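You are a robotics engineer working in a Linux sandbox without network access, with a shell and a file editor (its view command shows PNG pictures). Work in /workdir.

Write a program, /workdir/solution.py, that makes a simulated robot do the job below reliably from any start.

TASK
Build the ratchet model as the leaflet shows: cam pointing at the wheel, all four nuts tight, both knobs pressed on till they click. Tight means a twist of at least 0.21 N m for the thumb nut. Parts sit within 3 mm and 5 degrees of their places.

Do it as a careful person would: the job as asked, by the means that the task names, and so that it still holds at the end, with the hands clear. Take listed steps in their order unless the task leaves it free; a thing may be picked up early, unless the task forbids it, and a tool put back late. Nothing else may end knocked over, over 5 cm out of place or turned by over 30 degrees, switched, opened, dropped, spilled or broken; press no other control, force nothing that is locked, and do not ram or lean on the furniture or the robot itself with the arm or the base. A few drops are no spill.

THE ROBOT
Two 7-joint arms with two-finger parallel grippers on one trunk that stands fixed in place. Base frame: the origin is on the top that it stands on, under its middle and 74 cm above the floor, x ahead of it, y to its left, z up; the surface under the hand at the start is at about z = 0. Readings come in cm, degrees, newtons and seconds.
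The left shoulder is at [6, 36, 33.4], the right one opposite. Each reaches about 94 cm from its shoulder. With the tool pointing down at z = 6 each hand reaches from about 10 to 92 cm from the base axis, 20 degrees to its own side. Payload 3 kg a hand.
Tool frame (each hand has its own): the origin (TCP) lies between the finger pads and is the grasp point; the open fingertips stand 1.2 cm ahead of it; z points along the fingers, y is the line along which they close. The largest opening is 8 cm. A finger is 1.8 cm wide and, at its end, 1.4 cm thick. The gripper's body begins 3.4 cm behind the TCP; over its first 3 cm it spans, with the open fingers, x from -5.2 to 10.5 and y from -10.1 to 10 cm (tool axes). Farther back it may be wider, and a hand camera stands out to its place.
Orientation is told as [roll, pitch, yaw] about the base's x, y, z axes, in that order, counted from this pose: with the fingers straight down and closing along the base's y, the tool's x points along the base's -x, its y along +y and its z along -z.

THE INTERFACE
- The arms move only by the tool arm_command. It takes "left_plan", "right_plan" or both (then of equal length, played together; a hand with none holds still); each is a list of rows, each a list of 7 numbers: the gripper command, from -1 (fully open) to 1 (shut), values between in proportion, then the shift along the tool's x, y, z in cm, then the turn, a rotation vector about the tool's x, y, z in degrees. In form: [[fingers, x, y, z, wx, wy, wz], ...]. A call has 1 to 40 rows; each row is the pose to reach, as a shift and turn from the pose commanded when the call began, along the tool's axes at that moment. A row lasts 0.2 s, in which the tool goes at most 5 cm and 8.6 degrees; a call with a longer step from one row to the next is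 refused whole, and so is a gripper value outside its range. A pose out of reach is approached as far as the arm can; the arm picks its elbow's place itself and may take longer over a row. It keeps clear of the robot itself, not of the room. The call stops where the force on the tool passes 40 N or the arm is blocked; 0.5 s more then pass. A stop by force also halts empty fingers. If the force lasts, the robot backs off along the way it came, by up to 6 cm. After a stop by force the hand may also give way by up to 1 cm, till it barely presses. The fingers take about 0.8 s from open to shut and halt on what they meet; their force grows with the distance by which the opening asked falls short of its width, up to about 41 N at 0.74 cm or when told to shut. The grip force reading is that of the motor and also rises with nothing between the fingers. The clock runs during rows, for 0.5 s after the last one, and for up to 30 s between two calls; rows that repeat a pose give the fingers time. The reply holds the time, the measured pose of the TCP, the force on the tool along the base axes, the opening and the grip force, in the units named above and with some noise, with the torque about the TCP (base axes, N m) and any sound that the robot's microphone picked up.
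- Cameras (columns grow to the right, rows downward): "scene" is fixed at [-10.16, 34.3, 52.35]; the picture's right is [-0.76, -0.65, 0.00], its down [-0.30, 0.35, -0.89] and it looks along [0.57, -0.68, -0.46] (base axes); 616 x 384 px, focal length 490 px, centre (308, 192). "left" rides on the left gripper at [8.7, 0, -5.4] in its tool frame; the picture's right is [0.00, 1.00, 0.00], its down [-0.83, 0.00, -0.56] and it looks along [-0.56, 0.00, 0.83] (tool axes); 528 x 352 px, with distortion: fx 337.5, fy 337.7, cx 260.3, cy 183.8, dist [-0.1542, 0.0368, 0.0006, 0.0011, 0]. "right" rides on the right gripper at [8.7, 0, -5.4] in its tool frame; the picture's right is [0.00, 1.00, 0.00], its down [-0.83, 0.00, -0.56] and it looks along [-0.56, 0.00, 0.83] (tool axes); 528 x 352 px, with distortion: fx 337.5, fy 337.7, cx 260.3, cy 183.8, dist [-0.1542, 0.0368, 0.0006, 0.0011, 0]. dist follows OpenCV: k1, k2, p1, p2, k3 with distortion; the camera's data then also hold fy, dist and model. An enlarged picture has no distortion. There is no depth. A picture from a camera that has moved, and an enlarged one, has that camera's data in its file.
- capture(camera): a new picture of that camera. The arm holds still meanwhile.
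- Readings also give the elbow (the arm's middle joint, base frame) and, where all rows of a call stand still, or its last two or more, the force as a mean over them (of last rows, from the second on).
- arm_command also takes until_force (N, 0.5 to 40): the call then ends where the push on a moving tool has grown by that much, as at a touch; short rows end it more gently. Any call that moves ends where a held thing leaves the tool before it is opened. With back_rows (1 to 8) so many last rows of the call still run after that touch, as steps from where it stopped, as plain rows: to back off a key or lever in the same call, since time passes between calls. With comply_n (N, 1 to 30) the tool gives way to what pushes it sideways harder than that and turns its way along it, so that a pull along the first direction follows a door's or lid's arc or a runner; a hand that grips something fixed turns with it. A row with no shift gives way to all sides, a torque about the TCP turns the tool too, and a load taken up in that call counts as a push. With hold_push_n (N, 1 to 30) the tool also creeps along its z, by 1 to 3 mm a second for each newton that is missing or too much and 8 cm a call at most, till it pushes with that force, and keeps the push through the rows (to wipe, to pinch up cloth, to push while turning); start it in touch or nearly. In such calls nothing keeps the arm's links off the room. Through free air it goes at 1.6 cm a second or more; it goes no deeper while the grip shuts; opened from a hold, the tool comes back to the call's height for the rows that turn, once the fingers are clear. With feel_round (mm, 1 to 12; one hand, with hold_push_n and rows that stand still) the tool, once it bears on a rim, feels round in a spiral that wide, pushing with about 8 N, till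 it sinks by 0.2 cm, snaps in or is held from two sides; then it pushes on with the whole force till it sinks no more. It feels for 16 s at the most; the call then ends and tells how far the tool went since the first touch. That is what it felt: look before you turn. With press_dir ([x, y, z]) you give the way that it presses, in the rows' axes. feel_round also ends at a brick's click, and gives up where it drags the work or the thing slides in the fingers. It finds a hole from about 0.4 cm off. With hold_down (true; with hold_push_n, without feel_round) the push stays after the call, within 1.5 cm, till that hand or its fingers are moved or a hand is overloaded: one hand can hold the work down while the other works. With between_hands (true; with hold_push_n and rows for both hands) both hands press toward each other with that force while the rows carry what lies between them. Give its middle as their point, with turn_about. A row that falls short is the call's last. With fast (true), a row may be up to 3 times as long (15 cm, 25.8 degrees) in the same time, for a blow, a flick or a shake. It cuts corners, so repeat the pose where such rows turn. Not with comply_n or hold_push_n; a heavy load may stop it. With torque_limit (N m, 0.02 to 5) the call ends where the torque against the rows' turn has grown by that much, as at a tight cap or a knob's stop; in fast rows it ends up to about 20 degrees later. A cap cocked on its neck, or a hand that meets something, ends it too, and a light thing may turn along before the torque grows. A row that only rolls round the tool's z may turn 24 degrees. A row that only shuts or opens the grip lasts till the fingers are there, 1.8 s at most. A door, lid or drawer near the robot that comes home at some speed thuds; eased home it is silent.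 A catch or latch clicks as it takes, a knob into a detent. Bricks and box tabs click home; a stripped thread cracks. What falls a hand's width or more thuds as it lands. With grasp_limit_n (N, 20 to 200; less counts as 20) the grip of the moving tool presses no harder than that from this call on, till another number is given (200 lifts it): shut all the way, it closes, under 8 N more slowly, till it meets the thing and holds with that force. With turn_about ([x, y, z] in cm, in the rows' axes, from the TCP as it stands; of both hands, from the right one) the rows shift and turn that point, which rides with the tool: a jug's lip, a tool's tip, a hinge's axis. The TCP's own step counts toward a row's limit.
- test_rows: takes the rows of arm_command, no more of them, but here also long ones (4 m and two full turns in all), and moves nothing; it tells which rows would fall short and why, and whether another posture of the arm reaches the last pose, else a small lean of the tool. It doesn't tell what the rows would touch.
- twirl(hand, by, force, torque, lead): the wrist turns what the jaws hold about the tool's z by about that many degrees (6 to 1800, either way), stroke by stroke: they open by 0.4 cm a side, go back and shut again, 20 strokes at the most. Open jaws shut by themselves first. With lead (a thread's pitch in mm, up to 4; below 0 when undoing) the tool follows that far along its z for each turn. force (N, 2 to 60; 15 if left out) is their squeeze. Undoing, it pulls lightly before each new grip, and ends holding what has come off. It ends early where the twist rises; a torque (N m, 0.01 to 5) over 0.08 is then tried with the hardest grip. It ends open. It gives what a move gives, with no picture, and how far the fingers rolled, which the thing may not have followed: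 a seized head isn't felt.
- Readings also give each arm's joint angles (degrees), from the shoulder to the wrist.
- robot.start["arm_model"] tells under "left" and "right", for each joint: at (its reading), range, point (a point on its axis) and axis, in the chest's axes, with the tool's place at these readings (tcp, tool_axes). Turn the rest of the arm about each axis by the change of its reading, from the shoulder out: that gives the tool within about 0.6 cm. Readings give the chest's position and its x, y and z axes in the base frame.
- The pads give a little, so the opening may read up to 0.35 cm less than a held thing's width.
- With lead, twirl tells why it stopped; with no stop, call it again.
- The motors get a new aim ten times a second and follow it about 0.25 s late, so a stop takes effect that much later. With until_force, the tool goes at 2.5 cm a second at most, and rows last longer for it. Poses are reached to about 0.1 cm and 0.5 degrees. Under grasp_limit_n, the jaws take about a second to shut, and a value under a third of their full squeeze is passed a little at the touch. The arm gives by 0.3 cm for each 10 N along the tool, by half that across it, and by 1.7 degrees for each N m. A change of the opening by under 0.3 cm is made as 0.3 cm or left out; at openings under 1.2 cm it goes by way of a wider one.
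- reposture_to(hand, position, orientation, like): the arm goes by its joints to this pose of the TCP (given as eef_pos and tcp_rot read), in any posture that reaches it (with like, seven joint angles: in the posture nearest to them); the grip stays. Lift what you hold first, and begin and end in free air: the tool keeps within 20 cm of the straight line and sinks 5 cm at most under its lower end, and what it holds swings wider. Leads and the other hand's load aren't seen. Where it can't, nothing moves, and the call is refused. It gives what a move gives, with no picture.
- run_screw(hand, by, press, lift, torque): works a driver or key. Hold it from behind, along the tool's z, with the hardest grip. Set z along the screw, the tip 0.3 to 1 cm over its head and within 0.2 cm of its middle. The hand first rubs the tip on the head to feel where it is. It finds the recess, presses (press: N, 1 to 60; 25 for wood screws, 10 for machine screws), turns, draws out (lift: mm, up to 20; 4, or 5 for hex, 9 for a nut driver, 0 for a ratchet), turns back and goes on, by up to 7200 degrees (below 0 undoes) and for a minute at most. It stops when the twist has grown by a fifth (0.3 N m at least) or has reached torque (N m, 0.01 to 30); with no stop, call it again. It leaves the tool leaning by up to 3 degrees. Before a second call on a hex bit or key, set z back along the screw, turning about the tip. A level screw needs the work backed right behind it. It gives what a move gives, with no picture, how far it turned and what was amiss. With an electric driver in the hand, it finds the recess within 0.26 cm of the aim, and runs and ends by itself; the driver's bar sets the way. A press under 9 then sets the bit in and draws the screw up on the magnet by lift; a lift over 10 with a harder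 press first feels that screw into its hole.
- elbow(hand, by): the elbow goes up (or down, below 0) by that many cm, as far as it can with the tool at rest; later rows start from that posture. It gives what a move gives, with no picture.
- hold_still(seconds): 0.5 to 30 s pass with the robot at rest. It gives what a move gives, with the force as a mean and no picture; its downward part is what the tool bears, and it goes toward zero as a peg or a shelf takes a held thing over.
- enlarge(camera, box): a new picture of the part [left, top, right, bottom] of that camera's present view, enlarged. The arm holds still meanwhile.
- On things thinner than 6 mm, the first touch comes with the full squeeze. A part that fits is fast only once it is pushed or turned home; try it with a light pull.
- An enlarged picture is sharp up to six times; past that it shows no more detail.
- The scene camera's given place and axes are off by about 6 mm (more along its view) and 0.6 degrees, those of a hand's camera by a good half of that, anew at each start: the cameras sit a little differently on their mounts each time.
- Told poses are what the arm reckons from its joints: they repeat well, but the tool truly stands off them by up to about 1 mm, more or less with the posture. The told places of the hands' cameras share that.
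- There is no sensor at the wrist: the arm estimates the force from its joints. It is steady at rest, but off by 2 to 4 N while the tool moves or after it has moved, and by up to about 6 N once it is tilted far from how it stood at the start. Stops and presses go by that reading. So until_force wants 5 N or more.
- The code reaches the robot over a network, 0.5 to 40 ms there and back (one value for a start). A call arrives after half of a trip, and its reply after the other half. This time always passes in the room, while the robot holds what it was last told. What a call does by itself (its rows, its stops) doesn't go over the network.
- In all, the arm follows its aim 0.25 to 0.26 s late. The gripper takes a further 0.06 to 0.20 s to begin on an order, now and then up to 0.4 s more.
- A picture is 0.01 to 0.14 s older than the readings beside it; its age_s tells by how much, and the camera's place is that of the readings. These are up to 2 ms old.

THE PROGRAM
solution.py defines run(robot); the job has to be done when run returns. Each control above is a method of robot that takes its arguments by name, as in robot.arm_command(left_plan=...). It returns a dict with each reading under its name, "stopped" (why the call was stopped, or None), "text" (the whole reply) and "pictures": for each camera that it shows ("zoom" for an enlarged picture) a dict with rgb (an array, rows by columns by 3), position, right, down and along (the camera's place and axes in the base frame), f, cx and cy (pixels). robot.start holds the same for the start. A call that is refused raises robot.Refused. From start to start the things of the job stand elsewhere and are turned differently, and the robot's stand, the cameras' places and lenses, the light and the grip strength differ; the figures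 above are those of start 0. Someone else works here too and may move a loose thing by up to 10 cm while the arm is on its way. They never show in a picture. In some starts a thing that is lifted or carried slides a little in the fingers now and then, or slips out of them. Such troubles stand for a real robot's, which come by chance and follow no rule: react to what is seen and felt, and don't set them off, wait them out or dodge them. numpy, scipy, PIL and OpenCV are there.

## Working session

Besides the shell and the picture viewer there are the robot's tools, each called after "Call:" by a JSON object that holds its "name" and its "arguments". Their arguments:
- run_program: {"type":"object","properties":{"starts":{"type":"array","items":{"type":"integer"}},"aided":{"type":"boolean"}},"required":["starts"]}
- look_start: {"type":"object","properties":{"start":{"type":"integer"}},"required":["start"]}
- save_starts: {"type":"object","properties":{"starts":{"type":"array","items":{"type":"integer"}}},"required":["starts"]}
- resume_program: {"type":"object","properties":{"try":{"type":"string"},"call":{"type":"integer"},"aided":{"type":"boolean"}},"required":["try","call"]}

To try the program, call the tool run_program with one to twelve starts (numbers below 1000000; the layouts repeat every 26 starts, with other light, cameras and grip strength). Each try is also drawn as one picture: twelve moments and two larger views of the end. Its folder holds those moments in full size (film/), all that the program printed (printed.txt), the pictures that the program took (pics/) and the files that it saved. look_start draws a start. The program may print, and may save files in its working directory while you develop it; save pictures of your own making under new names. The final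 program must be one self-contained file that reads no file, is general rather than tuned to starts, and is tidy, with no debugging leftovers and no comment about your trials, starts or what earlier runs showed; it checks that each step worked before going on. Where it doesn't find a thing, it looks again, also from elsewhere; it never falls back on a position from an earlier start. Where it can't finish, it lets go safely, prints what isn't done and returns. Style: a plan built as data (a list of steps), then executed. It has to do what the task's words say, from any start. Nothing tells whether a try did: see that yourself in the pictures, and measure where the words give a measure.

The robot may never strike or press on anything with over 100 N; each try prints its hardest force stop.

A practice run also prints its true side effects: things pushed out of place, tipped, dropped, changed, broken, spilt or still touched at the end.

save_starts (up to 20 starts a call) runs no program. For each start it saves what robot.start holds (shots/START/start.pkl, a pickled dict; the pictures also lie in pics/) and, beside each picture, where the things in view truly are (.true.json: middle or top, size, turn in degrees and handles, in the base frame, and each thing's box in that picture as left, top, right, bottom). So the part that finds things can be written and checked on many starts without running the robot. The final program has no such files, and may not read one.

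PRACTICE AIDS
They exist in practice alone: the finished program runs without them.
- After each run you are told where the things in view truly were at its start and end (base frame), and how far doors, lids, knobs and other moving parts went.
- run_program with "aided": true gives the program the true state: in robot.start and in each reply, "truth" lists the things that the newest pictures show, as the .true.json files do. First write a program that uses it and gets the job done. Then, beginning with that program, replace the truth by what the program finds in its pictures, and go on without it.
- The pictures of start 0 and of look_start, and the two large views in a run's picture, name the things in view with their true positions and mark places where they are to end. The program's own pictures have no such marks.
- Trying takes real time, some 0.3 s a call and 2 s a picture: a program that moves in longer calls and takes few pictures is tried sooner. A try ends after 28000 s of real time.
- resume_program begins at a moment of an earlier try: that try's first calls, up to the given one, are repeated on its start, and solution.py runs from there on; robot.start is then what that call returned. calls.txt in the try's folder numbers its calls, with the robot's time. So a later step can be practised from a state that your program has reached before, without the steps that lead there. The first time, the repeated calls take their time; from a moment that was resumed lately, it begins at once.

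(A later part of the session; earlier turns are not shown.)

```bash
cd /workdir; cat src/4_arm.py
```

```text
# ---------------------------------------------------------------- the arms

SHOULDERS = {"right": (6, -36), "left": (6, 36)}
LINKS = [(0, 33.3, 0), (0, 0, -90), (0, 31.6, 90), (8.25, 0, 90), (-8.25, 38.4, -90), (0, 0, 90), (8.8, 0, 90)]
JOINT_LOW = np.array([-164.0, -99.0, -164.0, -172.5, -164.0, 1.0, -164.0])
JOINT_HIGH = np.array([164.0, 99.0, 164.0, -6.0, 164.0, 211.0, 164.0])
JOINT_WEIGHT = np.array([1.0, 1.0, 0.8, 0.8, 0.5, 0.5, 0.25])
HAND = 8
LINK_BALLS = {    # balls that cover each link, in its own frame
    0: [(0, 0, 3, 7.5), (-7, 3, 3, 7.5), (-7, -3, 3, 7.5), (0, 0, 10, 6.2), (-6, 0, 8, 7)],
    1: balls_along((0, 0, -17), (0, -3, -6), 6.0, 3),
    2: balls_along((0, 0, -7), (0, 0, 7), 6.2, 3) + balls_along((0, -7, 4), (0, -19, 0), 6.0, 3),
    3: balls_along((0, 0, -10), (4, 3, -4), 5.8, 3),
    4: balls_along((0, 0, -6.5), (0, 0, 6.5), 5.9, 3) + balls_along((-4, 4, 3), (-8.25, 10, 0), 5.8, 2),
    5: balls_along((0, 0, -24), (0, 3, -19), 5.8, 2) + balls_along((0, 7, -15), (0, 9, -5), 3.6, 4)
    + balls_along((0, 8, 0), (0, 0, 0), 5.2, 3),
    6: balls_along((8.8, 3.5, 0), (8.8, -1, 0), 5.0, 2),
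    7: [(0, 0, 7, 4.7), (4.5, 4.5, 8.3, 3)],
    HAND: balls_along((0, -7.5, -6.6), (0, 7.5, -6.6), 3.5, 6) + balls_along((0, -4.8, -0.5), (0, 4.8, -0.5), 1.8, 3)
    + [(8.7, 0, -6.2, 2.5), (5, 0, -8.5, 2), (-3.8, 0, -6.4, 2.2)]}
GUARD_BALLS = {    # the robot refuses a posture in which those of the wrist and hand meet those of the shoulder
    0: balls_along((0.6, 0.6, 6.3), (0.5, 0.6, 12.4), 8.5, 4),
    1: balls_along((0.7, -1.7, -21.1), (-1.6, -2.4, -5.9), 6.0, 5),
    2: balls_along((-0.6, -8.8, -10.8), (-0.1, -8.7, 10.4), 10.3, 5) + balls_along((0.6, -6.5, 2.3), (0.2, -18.8, -0.7), 6.0, 4),
    5: balls_along((-0.5, 8, 0.6), (2.3, 0, -0.6), 6.3, 3) + [(0, 8.3, -6, 3.0)],
    6: balls_along((5.9, 6.3, 0), (10.4, 1, 0), 1.6, 3) + balls_along((0, 0, 1), (7.5, 0, 0.4), 3.9, 3),
    7: balls_along((0, 0, 7), (8, 3.5, 2.6), 0.6, 3),
    HAND: balls_along((0.2, -7.9, -5.3), (0.2, 7.9, -5.3), 3.7, 7) + balls_along((0.2, -7.4, -8.3), (0.2, 7.4, -8.3), 4.2, 6)
    + [(8.1, 0, -7.1, 3.9), (7.9, 0, -8, 3.9), (-3.3, 0.7, -5.3, 3.3), (-3, 0.6, -6.4, 3.3)]
    + balls_along((0, 0.5, 0.2), (0, 1.4, -2.5), 2.8, 3) + balls_along((0, -0.5, 0.2), (0, -1.4, -2.5), 2.8, 3)}
(BALL_LINK, BALLS), (GUARD_LINK, GUARDS) = (
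    (np.repeat(list(table), list(map(len, table.values()))), np.vstack(list(table.values())))
    for table in (LINK_BALLS, GUARD_BALLS))
OPEN = 8.0
FINGERTIP = 1.2
TRAVEL_GAP = 2.5


def link_step(index, angle):
    offset, rise, twist = LINKS[index]
    ca, sa = round(np.cos(np.radians(twist))), round(np.sin(np.radians(twist)))
    c, s = np.cos(np.radians(angle)), np.sin(np.radians(angle))
    step = np.zeros(np.shape(angle) + (4, 4))
    step[..., 0, 0], step[..., 0, 1], step[..., 0, 3], step[..., 3, 3] = c, -s, offset, 1
    step[..., 1, 0], step[..., 1, 1], step[..., 1, 2], step[..., 1, 3] = s * ca, c * ca, -sa, -sa * rise
    step[..., 2, 0], step[..., 2, 1], step[..., 2, 2], step[..., 2, 3] = s * sa, c * sa, ca, ca * rise
    return step


def guards_at(opening):
    """The guard's balls, with those of the fingers set to an opening."""
    guards = GUARDS.copy()
    guards[-6:, 1] += np.sign(guards[-6:, 1]) * opening / 2
    return guards


def hand_prisms(opening):
    """The fingers, the gripper's body and what is mounted on it, in the tool frame."""
    fingers = [brick(0.9, thick / 2, low, high, y=side * (opening + thick) / 2) for side in (1, -1)
               for thick, low, high in ((1.5, -0.6, FINGERTIP), (2.1, -2.0, -0.6), (2.7, -3.4, -2.0))]
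    return fingers + [brick(2.2, 10.2, -10, -3.4), brick(1.3, 1.6, -8.1, -4.7, x=-3.9),
                      brick(1.8, 1.8, -8.0, -4.6, x=8.7)]


def lowest_of_hand(tool):
    return lowest(tool, np.vstack([prism.corners() for prism in hand_prisms(OPEN)]))


@cache
def hand_points(opening):
    """Points all over the faces of the hand that can look down at the work."""
    points = []
    for prism in hand_prisms(opening):
        ends = zip((*prism.outline[2], prism.low), (*prism.outline[0], prism.high))
        xs, ys, zs = (np.linspace(a, b, int((b - a) / 0.7) + 2) for a, b in ends)
        points += itertools.product(xs, ys, zs[-1:])
        points += itertools.product(xs[[0, -1]], ys, zs[:-1])
    return np.array(points)


class Chain:
    """The kinematics of one arm.  Joint angles are counted as the links' table counts them."""

    def __init__(self, side):
        right = side == "right"
        self.signs = np.array([1, 1, 1, -1, 1, -1, 1] if right else [-1, 1, -1, -1, -1, -1, -1], float)
        self.zeros = np.array([0, 0, 0, 0, 0, 180, 45 if right else -45], float)
        self.foot = pose((*SHOULDERS[side], 0.1))
        self.flange = upright(0, 0, 20.7, 135 if right else -135)

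    def frames(self, joints):
        frames = [np.broadcast_to(self.foot, joints.shape[:-1] + (4, 4))]
        for index in range(7):
            frames.append(frames[-1] @ link_step(index, joints[..., index]))
        return np.stack(frames + [frames[-1] @ self.flange], -3)

    def tool(self, joints):
        return self.frames(joints)[..., HAND, :, :]

    def balls(self, joints, links=BALL_LINK, balls=BALLS):
        frames = np.take(self.frames(joints), links, -3)
        return (frames[..., :3, :3] @ balls[:, :3, None])[..., 0] + frames[..., :3, 3]

    def guard_gap(self, joints, opening):
        """How far each posture is from one that the robot refuses because the arm would meet its own shoulder."""
        centres, outer = self.balls(joints, GUARD_LINK, guards_at(opening)), GUARD_LINK > 2
        return ball_gaps(centres[..., outer, :], GUARDS[outer, 3], centres[..., ~outer, :], GUARDS[~outer, 3])

    def postures(self, tool):
        """All postures that reach a pose, sampled along the last joint."""
        q7 = np.arange(-162, 163, 3.0)
        wrist = inverse(self.foot) @ tool @ inverse(self.flange) @ inverse(link_step(6, q7))
        sx, sy, sz = (inverse(wrist) @ [0, 0, LINKS[0][1], 1])[:, :3].T
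        jog, upper, fore = LINKS[3][0], LINKS[2][1], LINKS[4][1]
        a, b = np.hypot(jog, upper), np.hypot(jog, fore)
        with np.errstate(invalid="ignore"):
            q4 = (np.arccos((a * a + b * b - sx * sx - sy * sy - sz * sz) / (2 * a * b))
                  - np.pi - np.arctan(jog / upper) - np.arctan(jog / fore))
            across = jog - jog * np.cos(q4) - upper * np.sin(q4)
            spread = np.arccos((jog * np.sin(q4) - upper * np.cos(q4) - fore) / np.hypot(sx, sy))
        found = []
        for bend, flip in itertools.product((1, -1), repeat=2):
            q6 = np.arctan2(sx, sy) + bend * spread
            q5 = np.arctan2(sz / across, (np.cos(q6) * sx - np.sin(q6) * sy) / across)
            middle = np.degrees([q4, q5, q6])
            middle[2] = (middle[2] + 70) % 360 - 70
            forearm = link_step(3, middle[0]) @ link_step(4, middle[1]) @ link_step(5, middle[2])
            axes = flip * wrist[:, :3, :3] @ forearm[:, :3, :3].transpose(0, 2, 1)
            shoulder = np.degrees([np.arctan2(axes[:, 1, 2], axes[:, 0, 2]),
                                   flip * np.arccos(np.clip(flip * axes[:, 2, 2], -1, 1)),
                                   np.arctan2(axes[:, 2, 1], -axes[:, 2, 0])])
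            found.append(np.vstack([shoulder, middle, q7]).T)
        found = np.vstack(found)
        return found[joint_margin(found) >= 0]

    def follow(self, joints, shift):
        """From each of some postures: those on the way when the tool is shifted straight, and whether it gets there."""
        start, count, path = self.tool(joints), int(length(shift).max()) + 1, [joints]
        for share in np.minimum(np.arange(1, count + 2) / count, 1):
            frames = self.frames(path[-1])
            now, axes = frames[:, HAND], frames[:, 1:HAND, :3, 2]
            rates = np.concatenate([np.cross(axes, now[:, None, :3, 3] - frames[:, 1:HAND, :3, 3]), axes], -1)
            twist = Rotation.from_matrix(start[:, :3, :3] @ np.swapaxes(now[:, :3, :3], 1, 2)).as_rotvec()
            error = np.c_[start[:, :3, 3] + share * np.asarray(shift) - now[:, :3, 3], twist]
            change = rates @ np.linalg.solve(np.swapaxes(rates, 1, 2) @ rates + 1e-6 * np.eye(6), error[..., None])
            path.append(path[-1] + np.degrees(change[..., 0]))
        path = np.array(path)
        steps = np.abs(np.diff(path, axis=0)).max(-1)
        return path, (steps.max(0) < 8) & (steps[-1] < 1) & (joint_margin(path).min(0) > 1.5)


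def joint_margin(joints):
    return np.minimum(joints - JOINT_LOW, JOINT_HIGH - joints).min(-1)


def ball_gaps(centres, radii, others, other_radii):
    """The least gap between two sets of balls, for each posture."""
    squares = ((centres ** 2).sum(-1)[..., None] + (others ** 2).sum(-1)[..., None, :]
               - 2 * centres @ np.swapaxes(others, -1, -2))
    return (np.sqrt(np.maximum(squares, 0)) - radii[:, None] - other_radii).min((-1, -2), initial=99)


class Arm:
    """One arm: where it stands, where it may go, and its moves."""

    def __init__(self, robot, side, room):
        self.robot, self.side, self.room, self.chain = robot, side, room, Chain(side)
        self.rest = np.array([0, -45, 0, -95, 0, 60, 45.0] if side == "right" else [75, -25, 0, -110, 0, 85, 0.0])
        self.other = None
        self.load, self.grip = None, None    # the thing in the fingers and its pose in the tool frame
        self.fingers = -1.0
        self.failed = []    # tool poses at which something went wrong
        self.clicks = 0     # how many it has heard
        self.read(robot.start)

    def read(self, reply):
        def reading(name):
            return np.array(reply[f"{self.side}_{name}"], float)
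        self.tool = pose(reading("eef_pos"), turn("xyz", reading("tcp_rot")) @ FINGERS_DOWN)
        self.joints = reading("joint angles") * self.chain.signs + self.chain.zeros
        self.width, self.force, self.twist = float(reading("grip_width")), reading("ft_force"), reading("torque")[2]
        if self.load:
            self.load.frame = self.tool @ self.grip
        return reply

    def gap(self, joints, working=False, other=None, laden=True):
        """The least room round the arm in each posture.  At work, the hand may come near the table."""
        if joints.ndim > 2 or not 0 < len(joints) <= 300:
            gaps = in_pieces(lambda some: self.gap(some, working, other, laden), joints.reshape(-1, 7), 300)
            return gaps.reshape(joints.shape[:-1])
        links, balls = BALL_LINK, BALLS
        if self.load and laden and not working:
            extra = np.array([(*carry(self.grip, (*xy, prism.low + 0.5)), 1.0) for prism in self.load.kind.prisms
                              for xy in prism.outline[::len(prism.outline) // 4]])
            links, balls = np.r_[links, [HAND] * len(extra)], np.vstack([balls, extra])
        centres, radii = self.chain.balls(joints, links, balls), balls[:, 3]
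        height_on_link = np.where(links == 2, -balls[:, 1], 0)
        moving = (links > 2) | (height_on_link > 10)
        exposed = moving & ((links < HAND) | (not working))
        other = self.other.joints if other is None else other
        guards, outer = self.chain.balls(joints, GUARD_LINK, GUARDS), GUARD_LINK > 2
        other_balls, other_guards = self.other.chain.balls(other), self.other.chain.balls(other, GUARD_LINK, GUARDS)

        def between(these, those):
            return ball_gaps(centres[..., these, :], radii[these], centres[..., those, :], radii[those])
        return np.min([
            (self.room.to_table(centres[..., exposed, :]) - radii[exposed]).min(-1),
            (self.room.to_walls(centres[..., exposed, :]) - radii[exposed]).min(-1),
            ball_gaps(centres[..., exposed, :], radii[exposed], MAST[:, :3], MAST[:, 3]),
            ball_gaps(centres[..., moving, :], radii[moving], other_balls, BALLS[:, 3]) - (1.0 if working else 4.6),
            ball_gaps(guards[..., outer, :], GUARDS[outer, 3], other_guards, GUARDS[:, 3]) - 0.5,
            self.chain.guard_gap(joints, 3.0 if working else OPEN),
            between(links == HAND, links < 3) + 1.5,
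            between(links == HAND, (links > 2) & (links < 6)) + 1.5], axis=0)

    def awkwardness(self, joints, gaps):
        """Low for postures that are plain, roomy, away from the joints' ends and near the present one."""
        return (0.05 * np.abs(joints - self.joints) @ JOINT_WEIGHT + 0.1 * np.abs(joints[..., 2])
                + 0.05 * np.abs(joints[..., 4]) + 2 * np.maximum(10 - joint_margin(joints), 0)
                + np.maximum(joints[..., 3] + 45, 0) + 8 * np.maximum(4 - gaps, 0)
                + 0.5 * np.maximum(np.abs(joints[..., 4]) - 130, 0) * (joints[..., 3] < -160))

    def roomy(self, joints):
        """Which of some postures leave room to work."""
        fits = in_pieces(lambda some: self.chain.guard_gap(some, 3.0), joints, 300) > 0.3
        fits[fits] = self.gap(joints[fits], working=True, other=self.other.rest) > 0.3
        return fits

    def rises(self, joints, lift):
        """From each of some postures at work: the posture after a lift into free air, and how awkward that is (inf: no way)."""
        lift = np.broadcast_to(lift, (len(joints), 3))
        path, possible = self.chain.follow(joints, lift)
        hovers, costs = path[-1], np.full(len(joints), np.inf)
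        possible[possible] = self.gap(hovers[possible], other=self.other.rest, laden=False) > 0.3
        if possible.any():
            gaps = self.gap(np.vstack([path[:-2:2], path[-1:]])[:, possible], working=True, other=self.other.rest).min(0)
            swing = np.abs(hovers - joints).max(1) / length(lift)
            costs[possible] = np.where(gaps > 0.25, self.awkwardness(joints[possible], gaps) + swing[possible], np.inf)
        return hovers, costs

    def route(self, goal, room=TRAVEL_GAP):
        """A free path of straight legs in joint space: direct, or by two trees grown towards each other."""
        ends = np.array([self.joints, goal])
        end_gaps = self.gap(ends) - 0.3

        def span(a, b):
            return length((a - b) * JOINT_WEIGHT)

        def free(a, b):
            steps = np.linspace(a, b, int(span(a, b) / 2) + 2)
            needed = np.minimum(room, (end_gaps + 0.05 * span(steps[:, None], ends)).min(1))
            return (self.gap(steps) >= needed).all()

        def sprouts(root):
            """The first paths of a tree: those on which the tool is drawn straight out of a corner."""
            yield [root]
            shifts = np.array(list(itertools.product((-16, 0, 16), (-8, 0, 8), (1, 12))))
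            for steps in self.chain.follow(np.tile(root, (len(shifts), 1)), shifts)[0][4::4].swapaxes(0, 1):
                path = [root]
                for step in steps:
                    if joint_margin(step) < 2 or not free(path[-1], step):
                        break
                    path = path + [step]
                    yield path

        if free(*ends):
            return [goal]
        trees = [list(sprouts(end)) for end in ends]    # each tree is the list of its paths from the root
        for attempt in range(600):
            tree, other = trees[attempt % 2], trees[1 - attempt % 2]
            share = self.room.random.random()
            aim = share * ends[0] + (1 - share) * ends[1] + self.room.random.normal(0, 20 + attempt / 5, 7)
            aim = np.clip(aim, JOINT_LOW + 5, JOINT_HIGH - 5)
            near = min(tree, key=lambda path: span(path[-1], aim))
            aim = near[-1] + (aim - near[-1]) * min(1, self.room.random.uniform(10, 60) / span(aim, near[-1]))
            if not free(near[-1], aim):
                continue
            tree.append(near + [aim])
            facing = min(other, key=lambda path: span(path[-1], aim))
            if free(aim, facing[-1]):
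                path = (tree[-1] + facing[::-1])[::-1 if attempt % 2 else 1]
                legs = [0]
                while legs[-1] < len(path) - 1:
                    legs.append(next((k for k in range(len(path) - 1, legs[-1] + 1, -1)
                                      if free(path[legs[-1]], path[k])), legs[-1] + 1))
                return [path[k] for k in legs[1:]]
        if room > 1:
            return self.route(goal, room * 0.55)
        raise Refusal("no free path")

    def swing(self, start, end):
        """Follow a leg, in pieces that the arm accepts and on which the tool stays near a straight line."""
        tools = self.chain.tool(np.linspace(start, end, 9))
        places = tools[:, :3, 3]
        if (length(places - np.linspace(places[0], places[-1], 9)).max() < 12
                and places[:, 2].min() > places[[0, -1], 2].min() - 3):
            angles = Rotation.from_matrix(tools[-1, :3, :3] @ FINGERS_DOWN).as_euler("xyz", degrees=True)
            try:
                reply = self.call("reposture_to", hand=self.side, position=places[-1].tolist(), orientation=angles.tolist(),
                                  like=((end - self.chain.zeros) * self.chain.signs).tolist())
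            except Refusal:
                if np.abs(end - start).max() < 10:
                    raise
            else:
                if reply["stopped"]:
                    raise Trouble(f"the {self.side} arm was stopped on its way")
                return
        self.swing(start, (start + end) / 2)
        self.swing((start + end) / 2, end)

    def travel(self, goal, tolerance=1):
        """Go through free air to a posture."""
        if np.abs(goal - self.joints).max() > tolerance:
            for start, end in itertools.pairwise([self.joints] + self.route(goal)):
                self.swing(start, end)

    def go(self, tools):
        """Go through free air to whichever of some tool poses suits the arm best."""
        joints = np.vstack([self.chain.postures(tool) for tool in tools])
        gaps = self.gap(joints)
        joints, gaps = joints[gaps > TRAVEL_GAP], gaps[gaps > TRAVEL_GAP]
        trouble = Trouble("out of reach")
        for best in np.argsort(self.awkwardness(joints, gaps))[:60:20]:
            try:
                self.travel(joints[best])
                return self.settle()
            except Trouble as refusal:
                trouble = refusal
        raise trouble

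    def call(self, control, **arguments):
        try:
            reply = self.other.read(self.read(getattr(self.robot, control)(**arguments)))
        except self.robot.Refused as refusal:
            raise Refusal(f"{control} was refused: {refusal}") from refusal
        self.clicks += any(word in reply["text"].partition("heard")[2] for word in ("snap", "click"))
        if self.load and (self.width < 0.3 or "left the tool" in reply["text"]):
            thing, self.load = self.load, None
            raise Slipped(thing)
        return reply

    def play(self, steps, **guards):
        """Send rows of shifts and turns in the tool's axes, with the fingers as they are."""
        reply = self.call("arm_command", **{f"{self.side}_plan": [[self.fingers, *map(float, step)] for step in steps]}, **guards)
        if "out of reach" in reply["text"]:
            raise Refusal(f"the {self.side} hand fell short")
        return reply

    def move(self, goal, step=2.5, **guards):
        """Take the tool straight to a pose, at so many cm a row."""
        way = unscrew(inverse(self.tool) @ goal)
        count = int(np.clip(max(length(way[:3]) / step, length(way[3:]) / 7) + 1, 1, 39))
        return self.play([way * min(row / count, 1) for row in range(1, count + 2)], **guards)

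    def shift(self, by, **options):
        return self.move(pose(by) @ self.tool, **options)

    def rise_to(self, height):
        return self.shift((0, 0, height - self.tool[2, 3]))

    def roll(self, degrees, advance=0.0, **guards):
        """Turn the tool about its own axis, and shift it along that axis."""
        count = int(abs(degrees) / 23) + 1
        return self.play(np.linspace(0, (0, 0, advance, 0, 0, degrees), count + 1)[1:], **guards)

    def spin(self, degrees):
        """Turn the last joint alone."""
        joints = self.joints + np.eye(7)[6] * degrees
        self.swing(self.joints, joints)

    def set_fingers(self, opening):
        self.fingers = float(1 - 2 * np.clip(opening / OPEN, 0, 1))
        return self.play(np.zeros((2, 6)))

    def settle(self):
        return self.call("hold_still", seconds=0.5)
```

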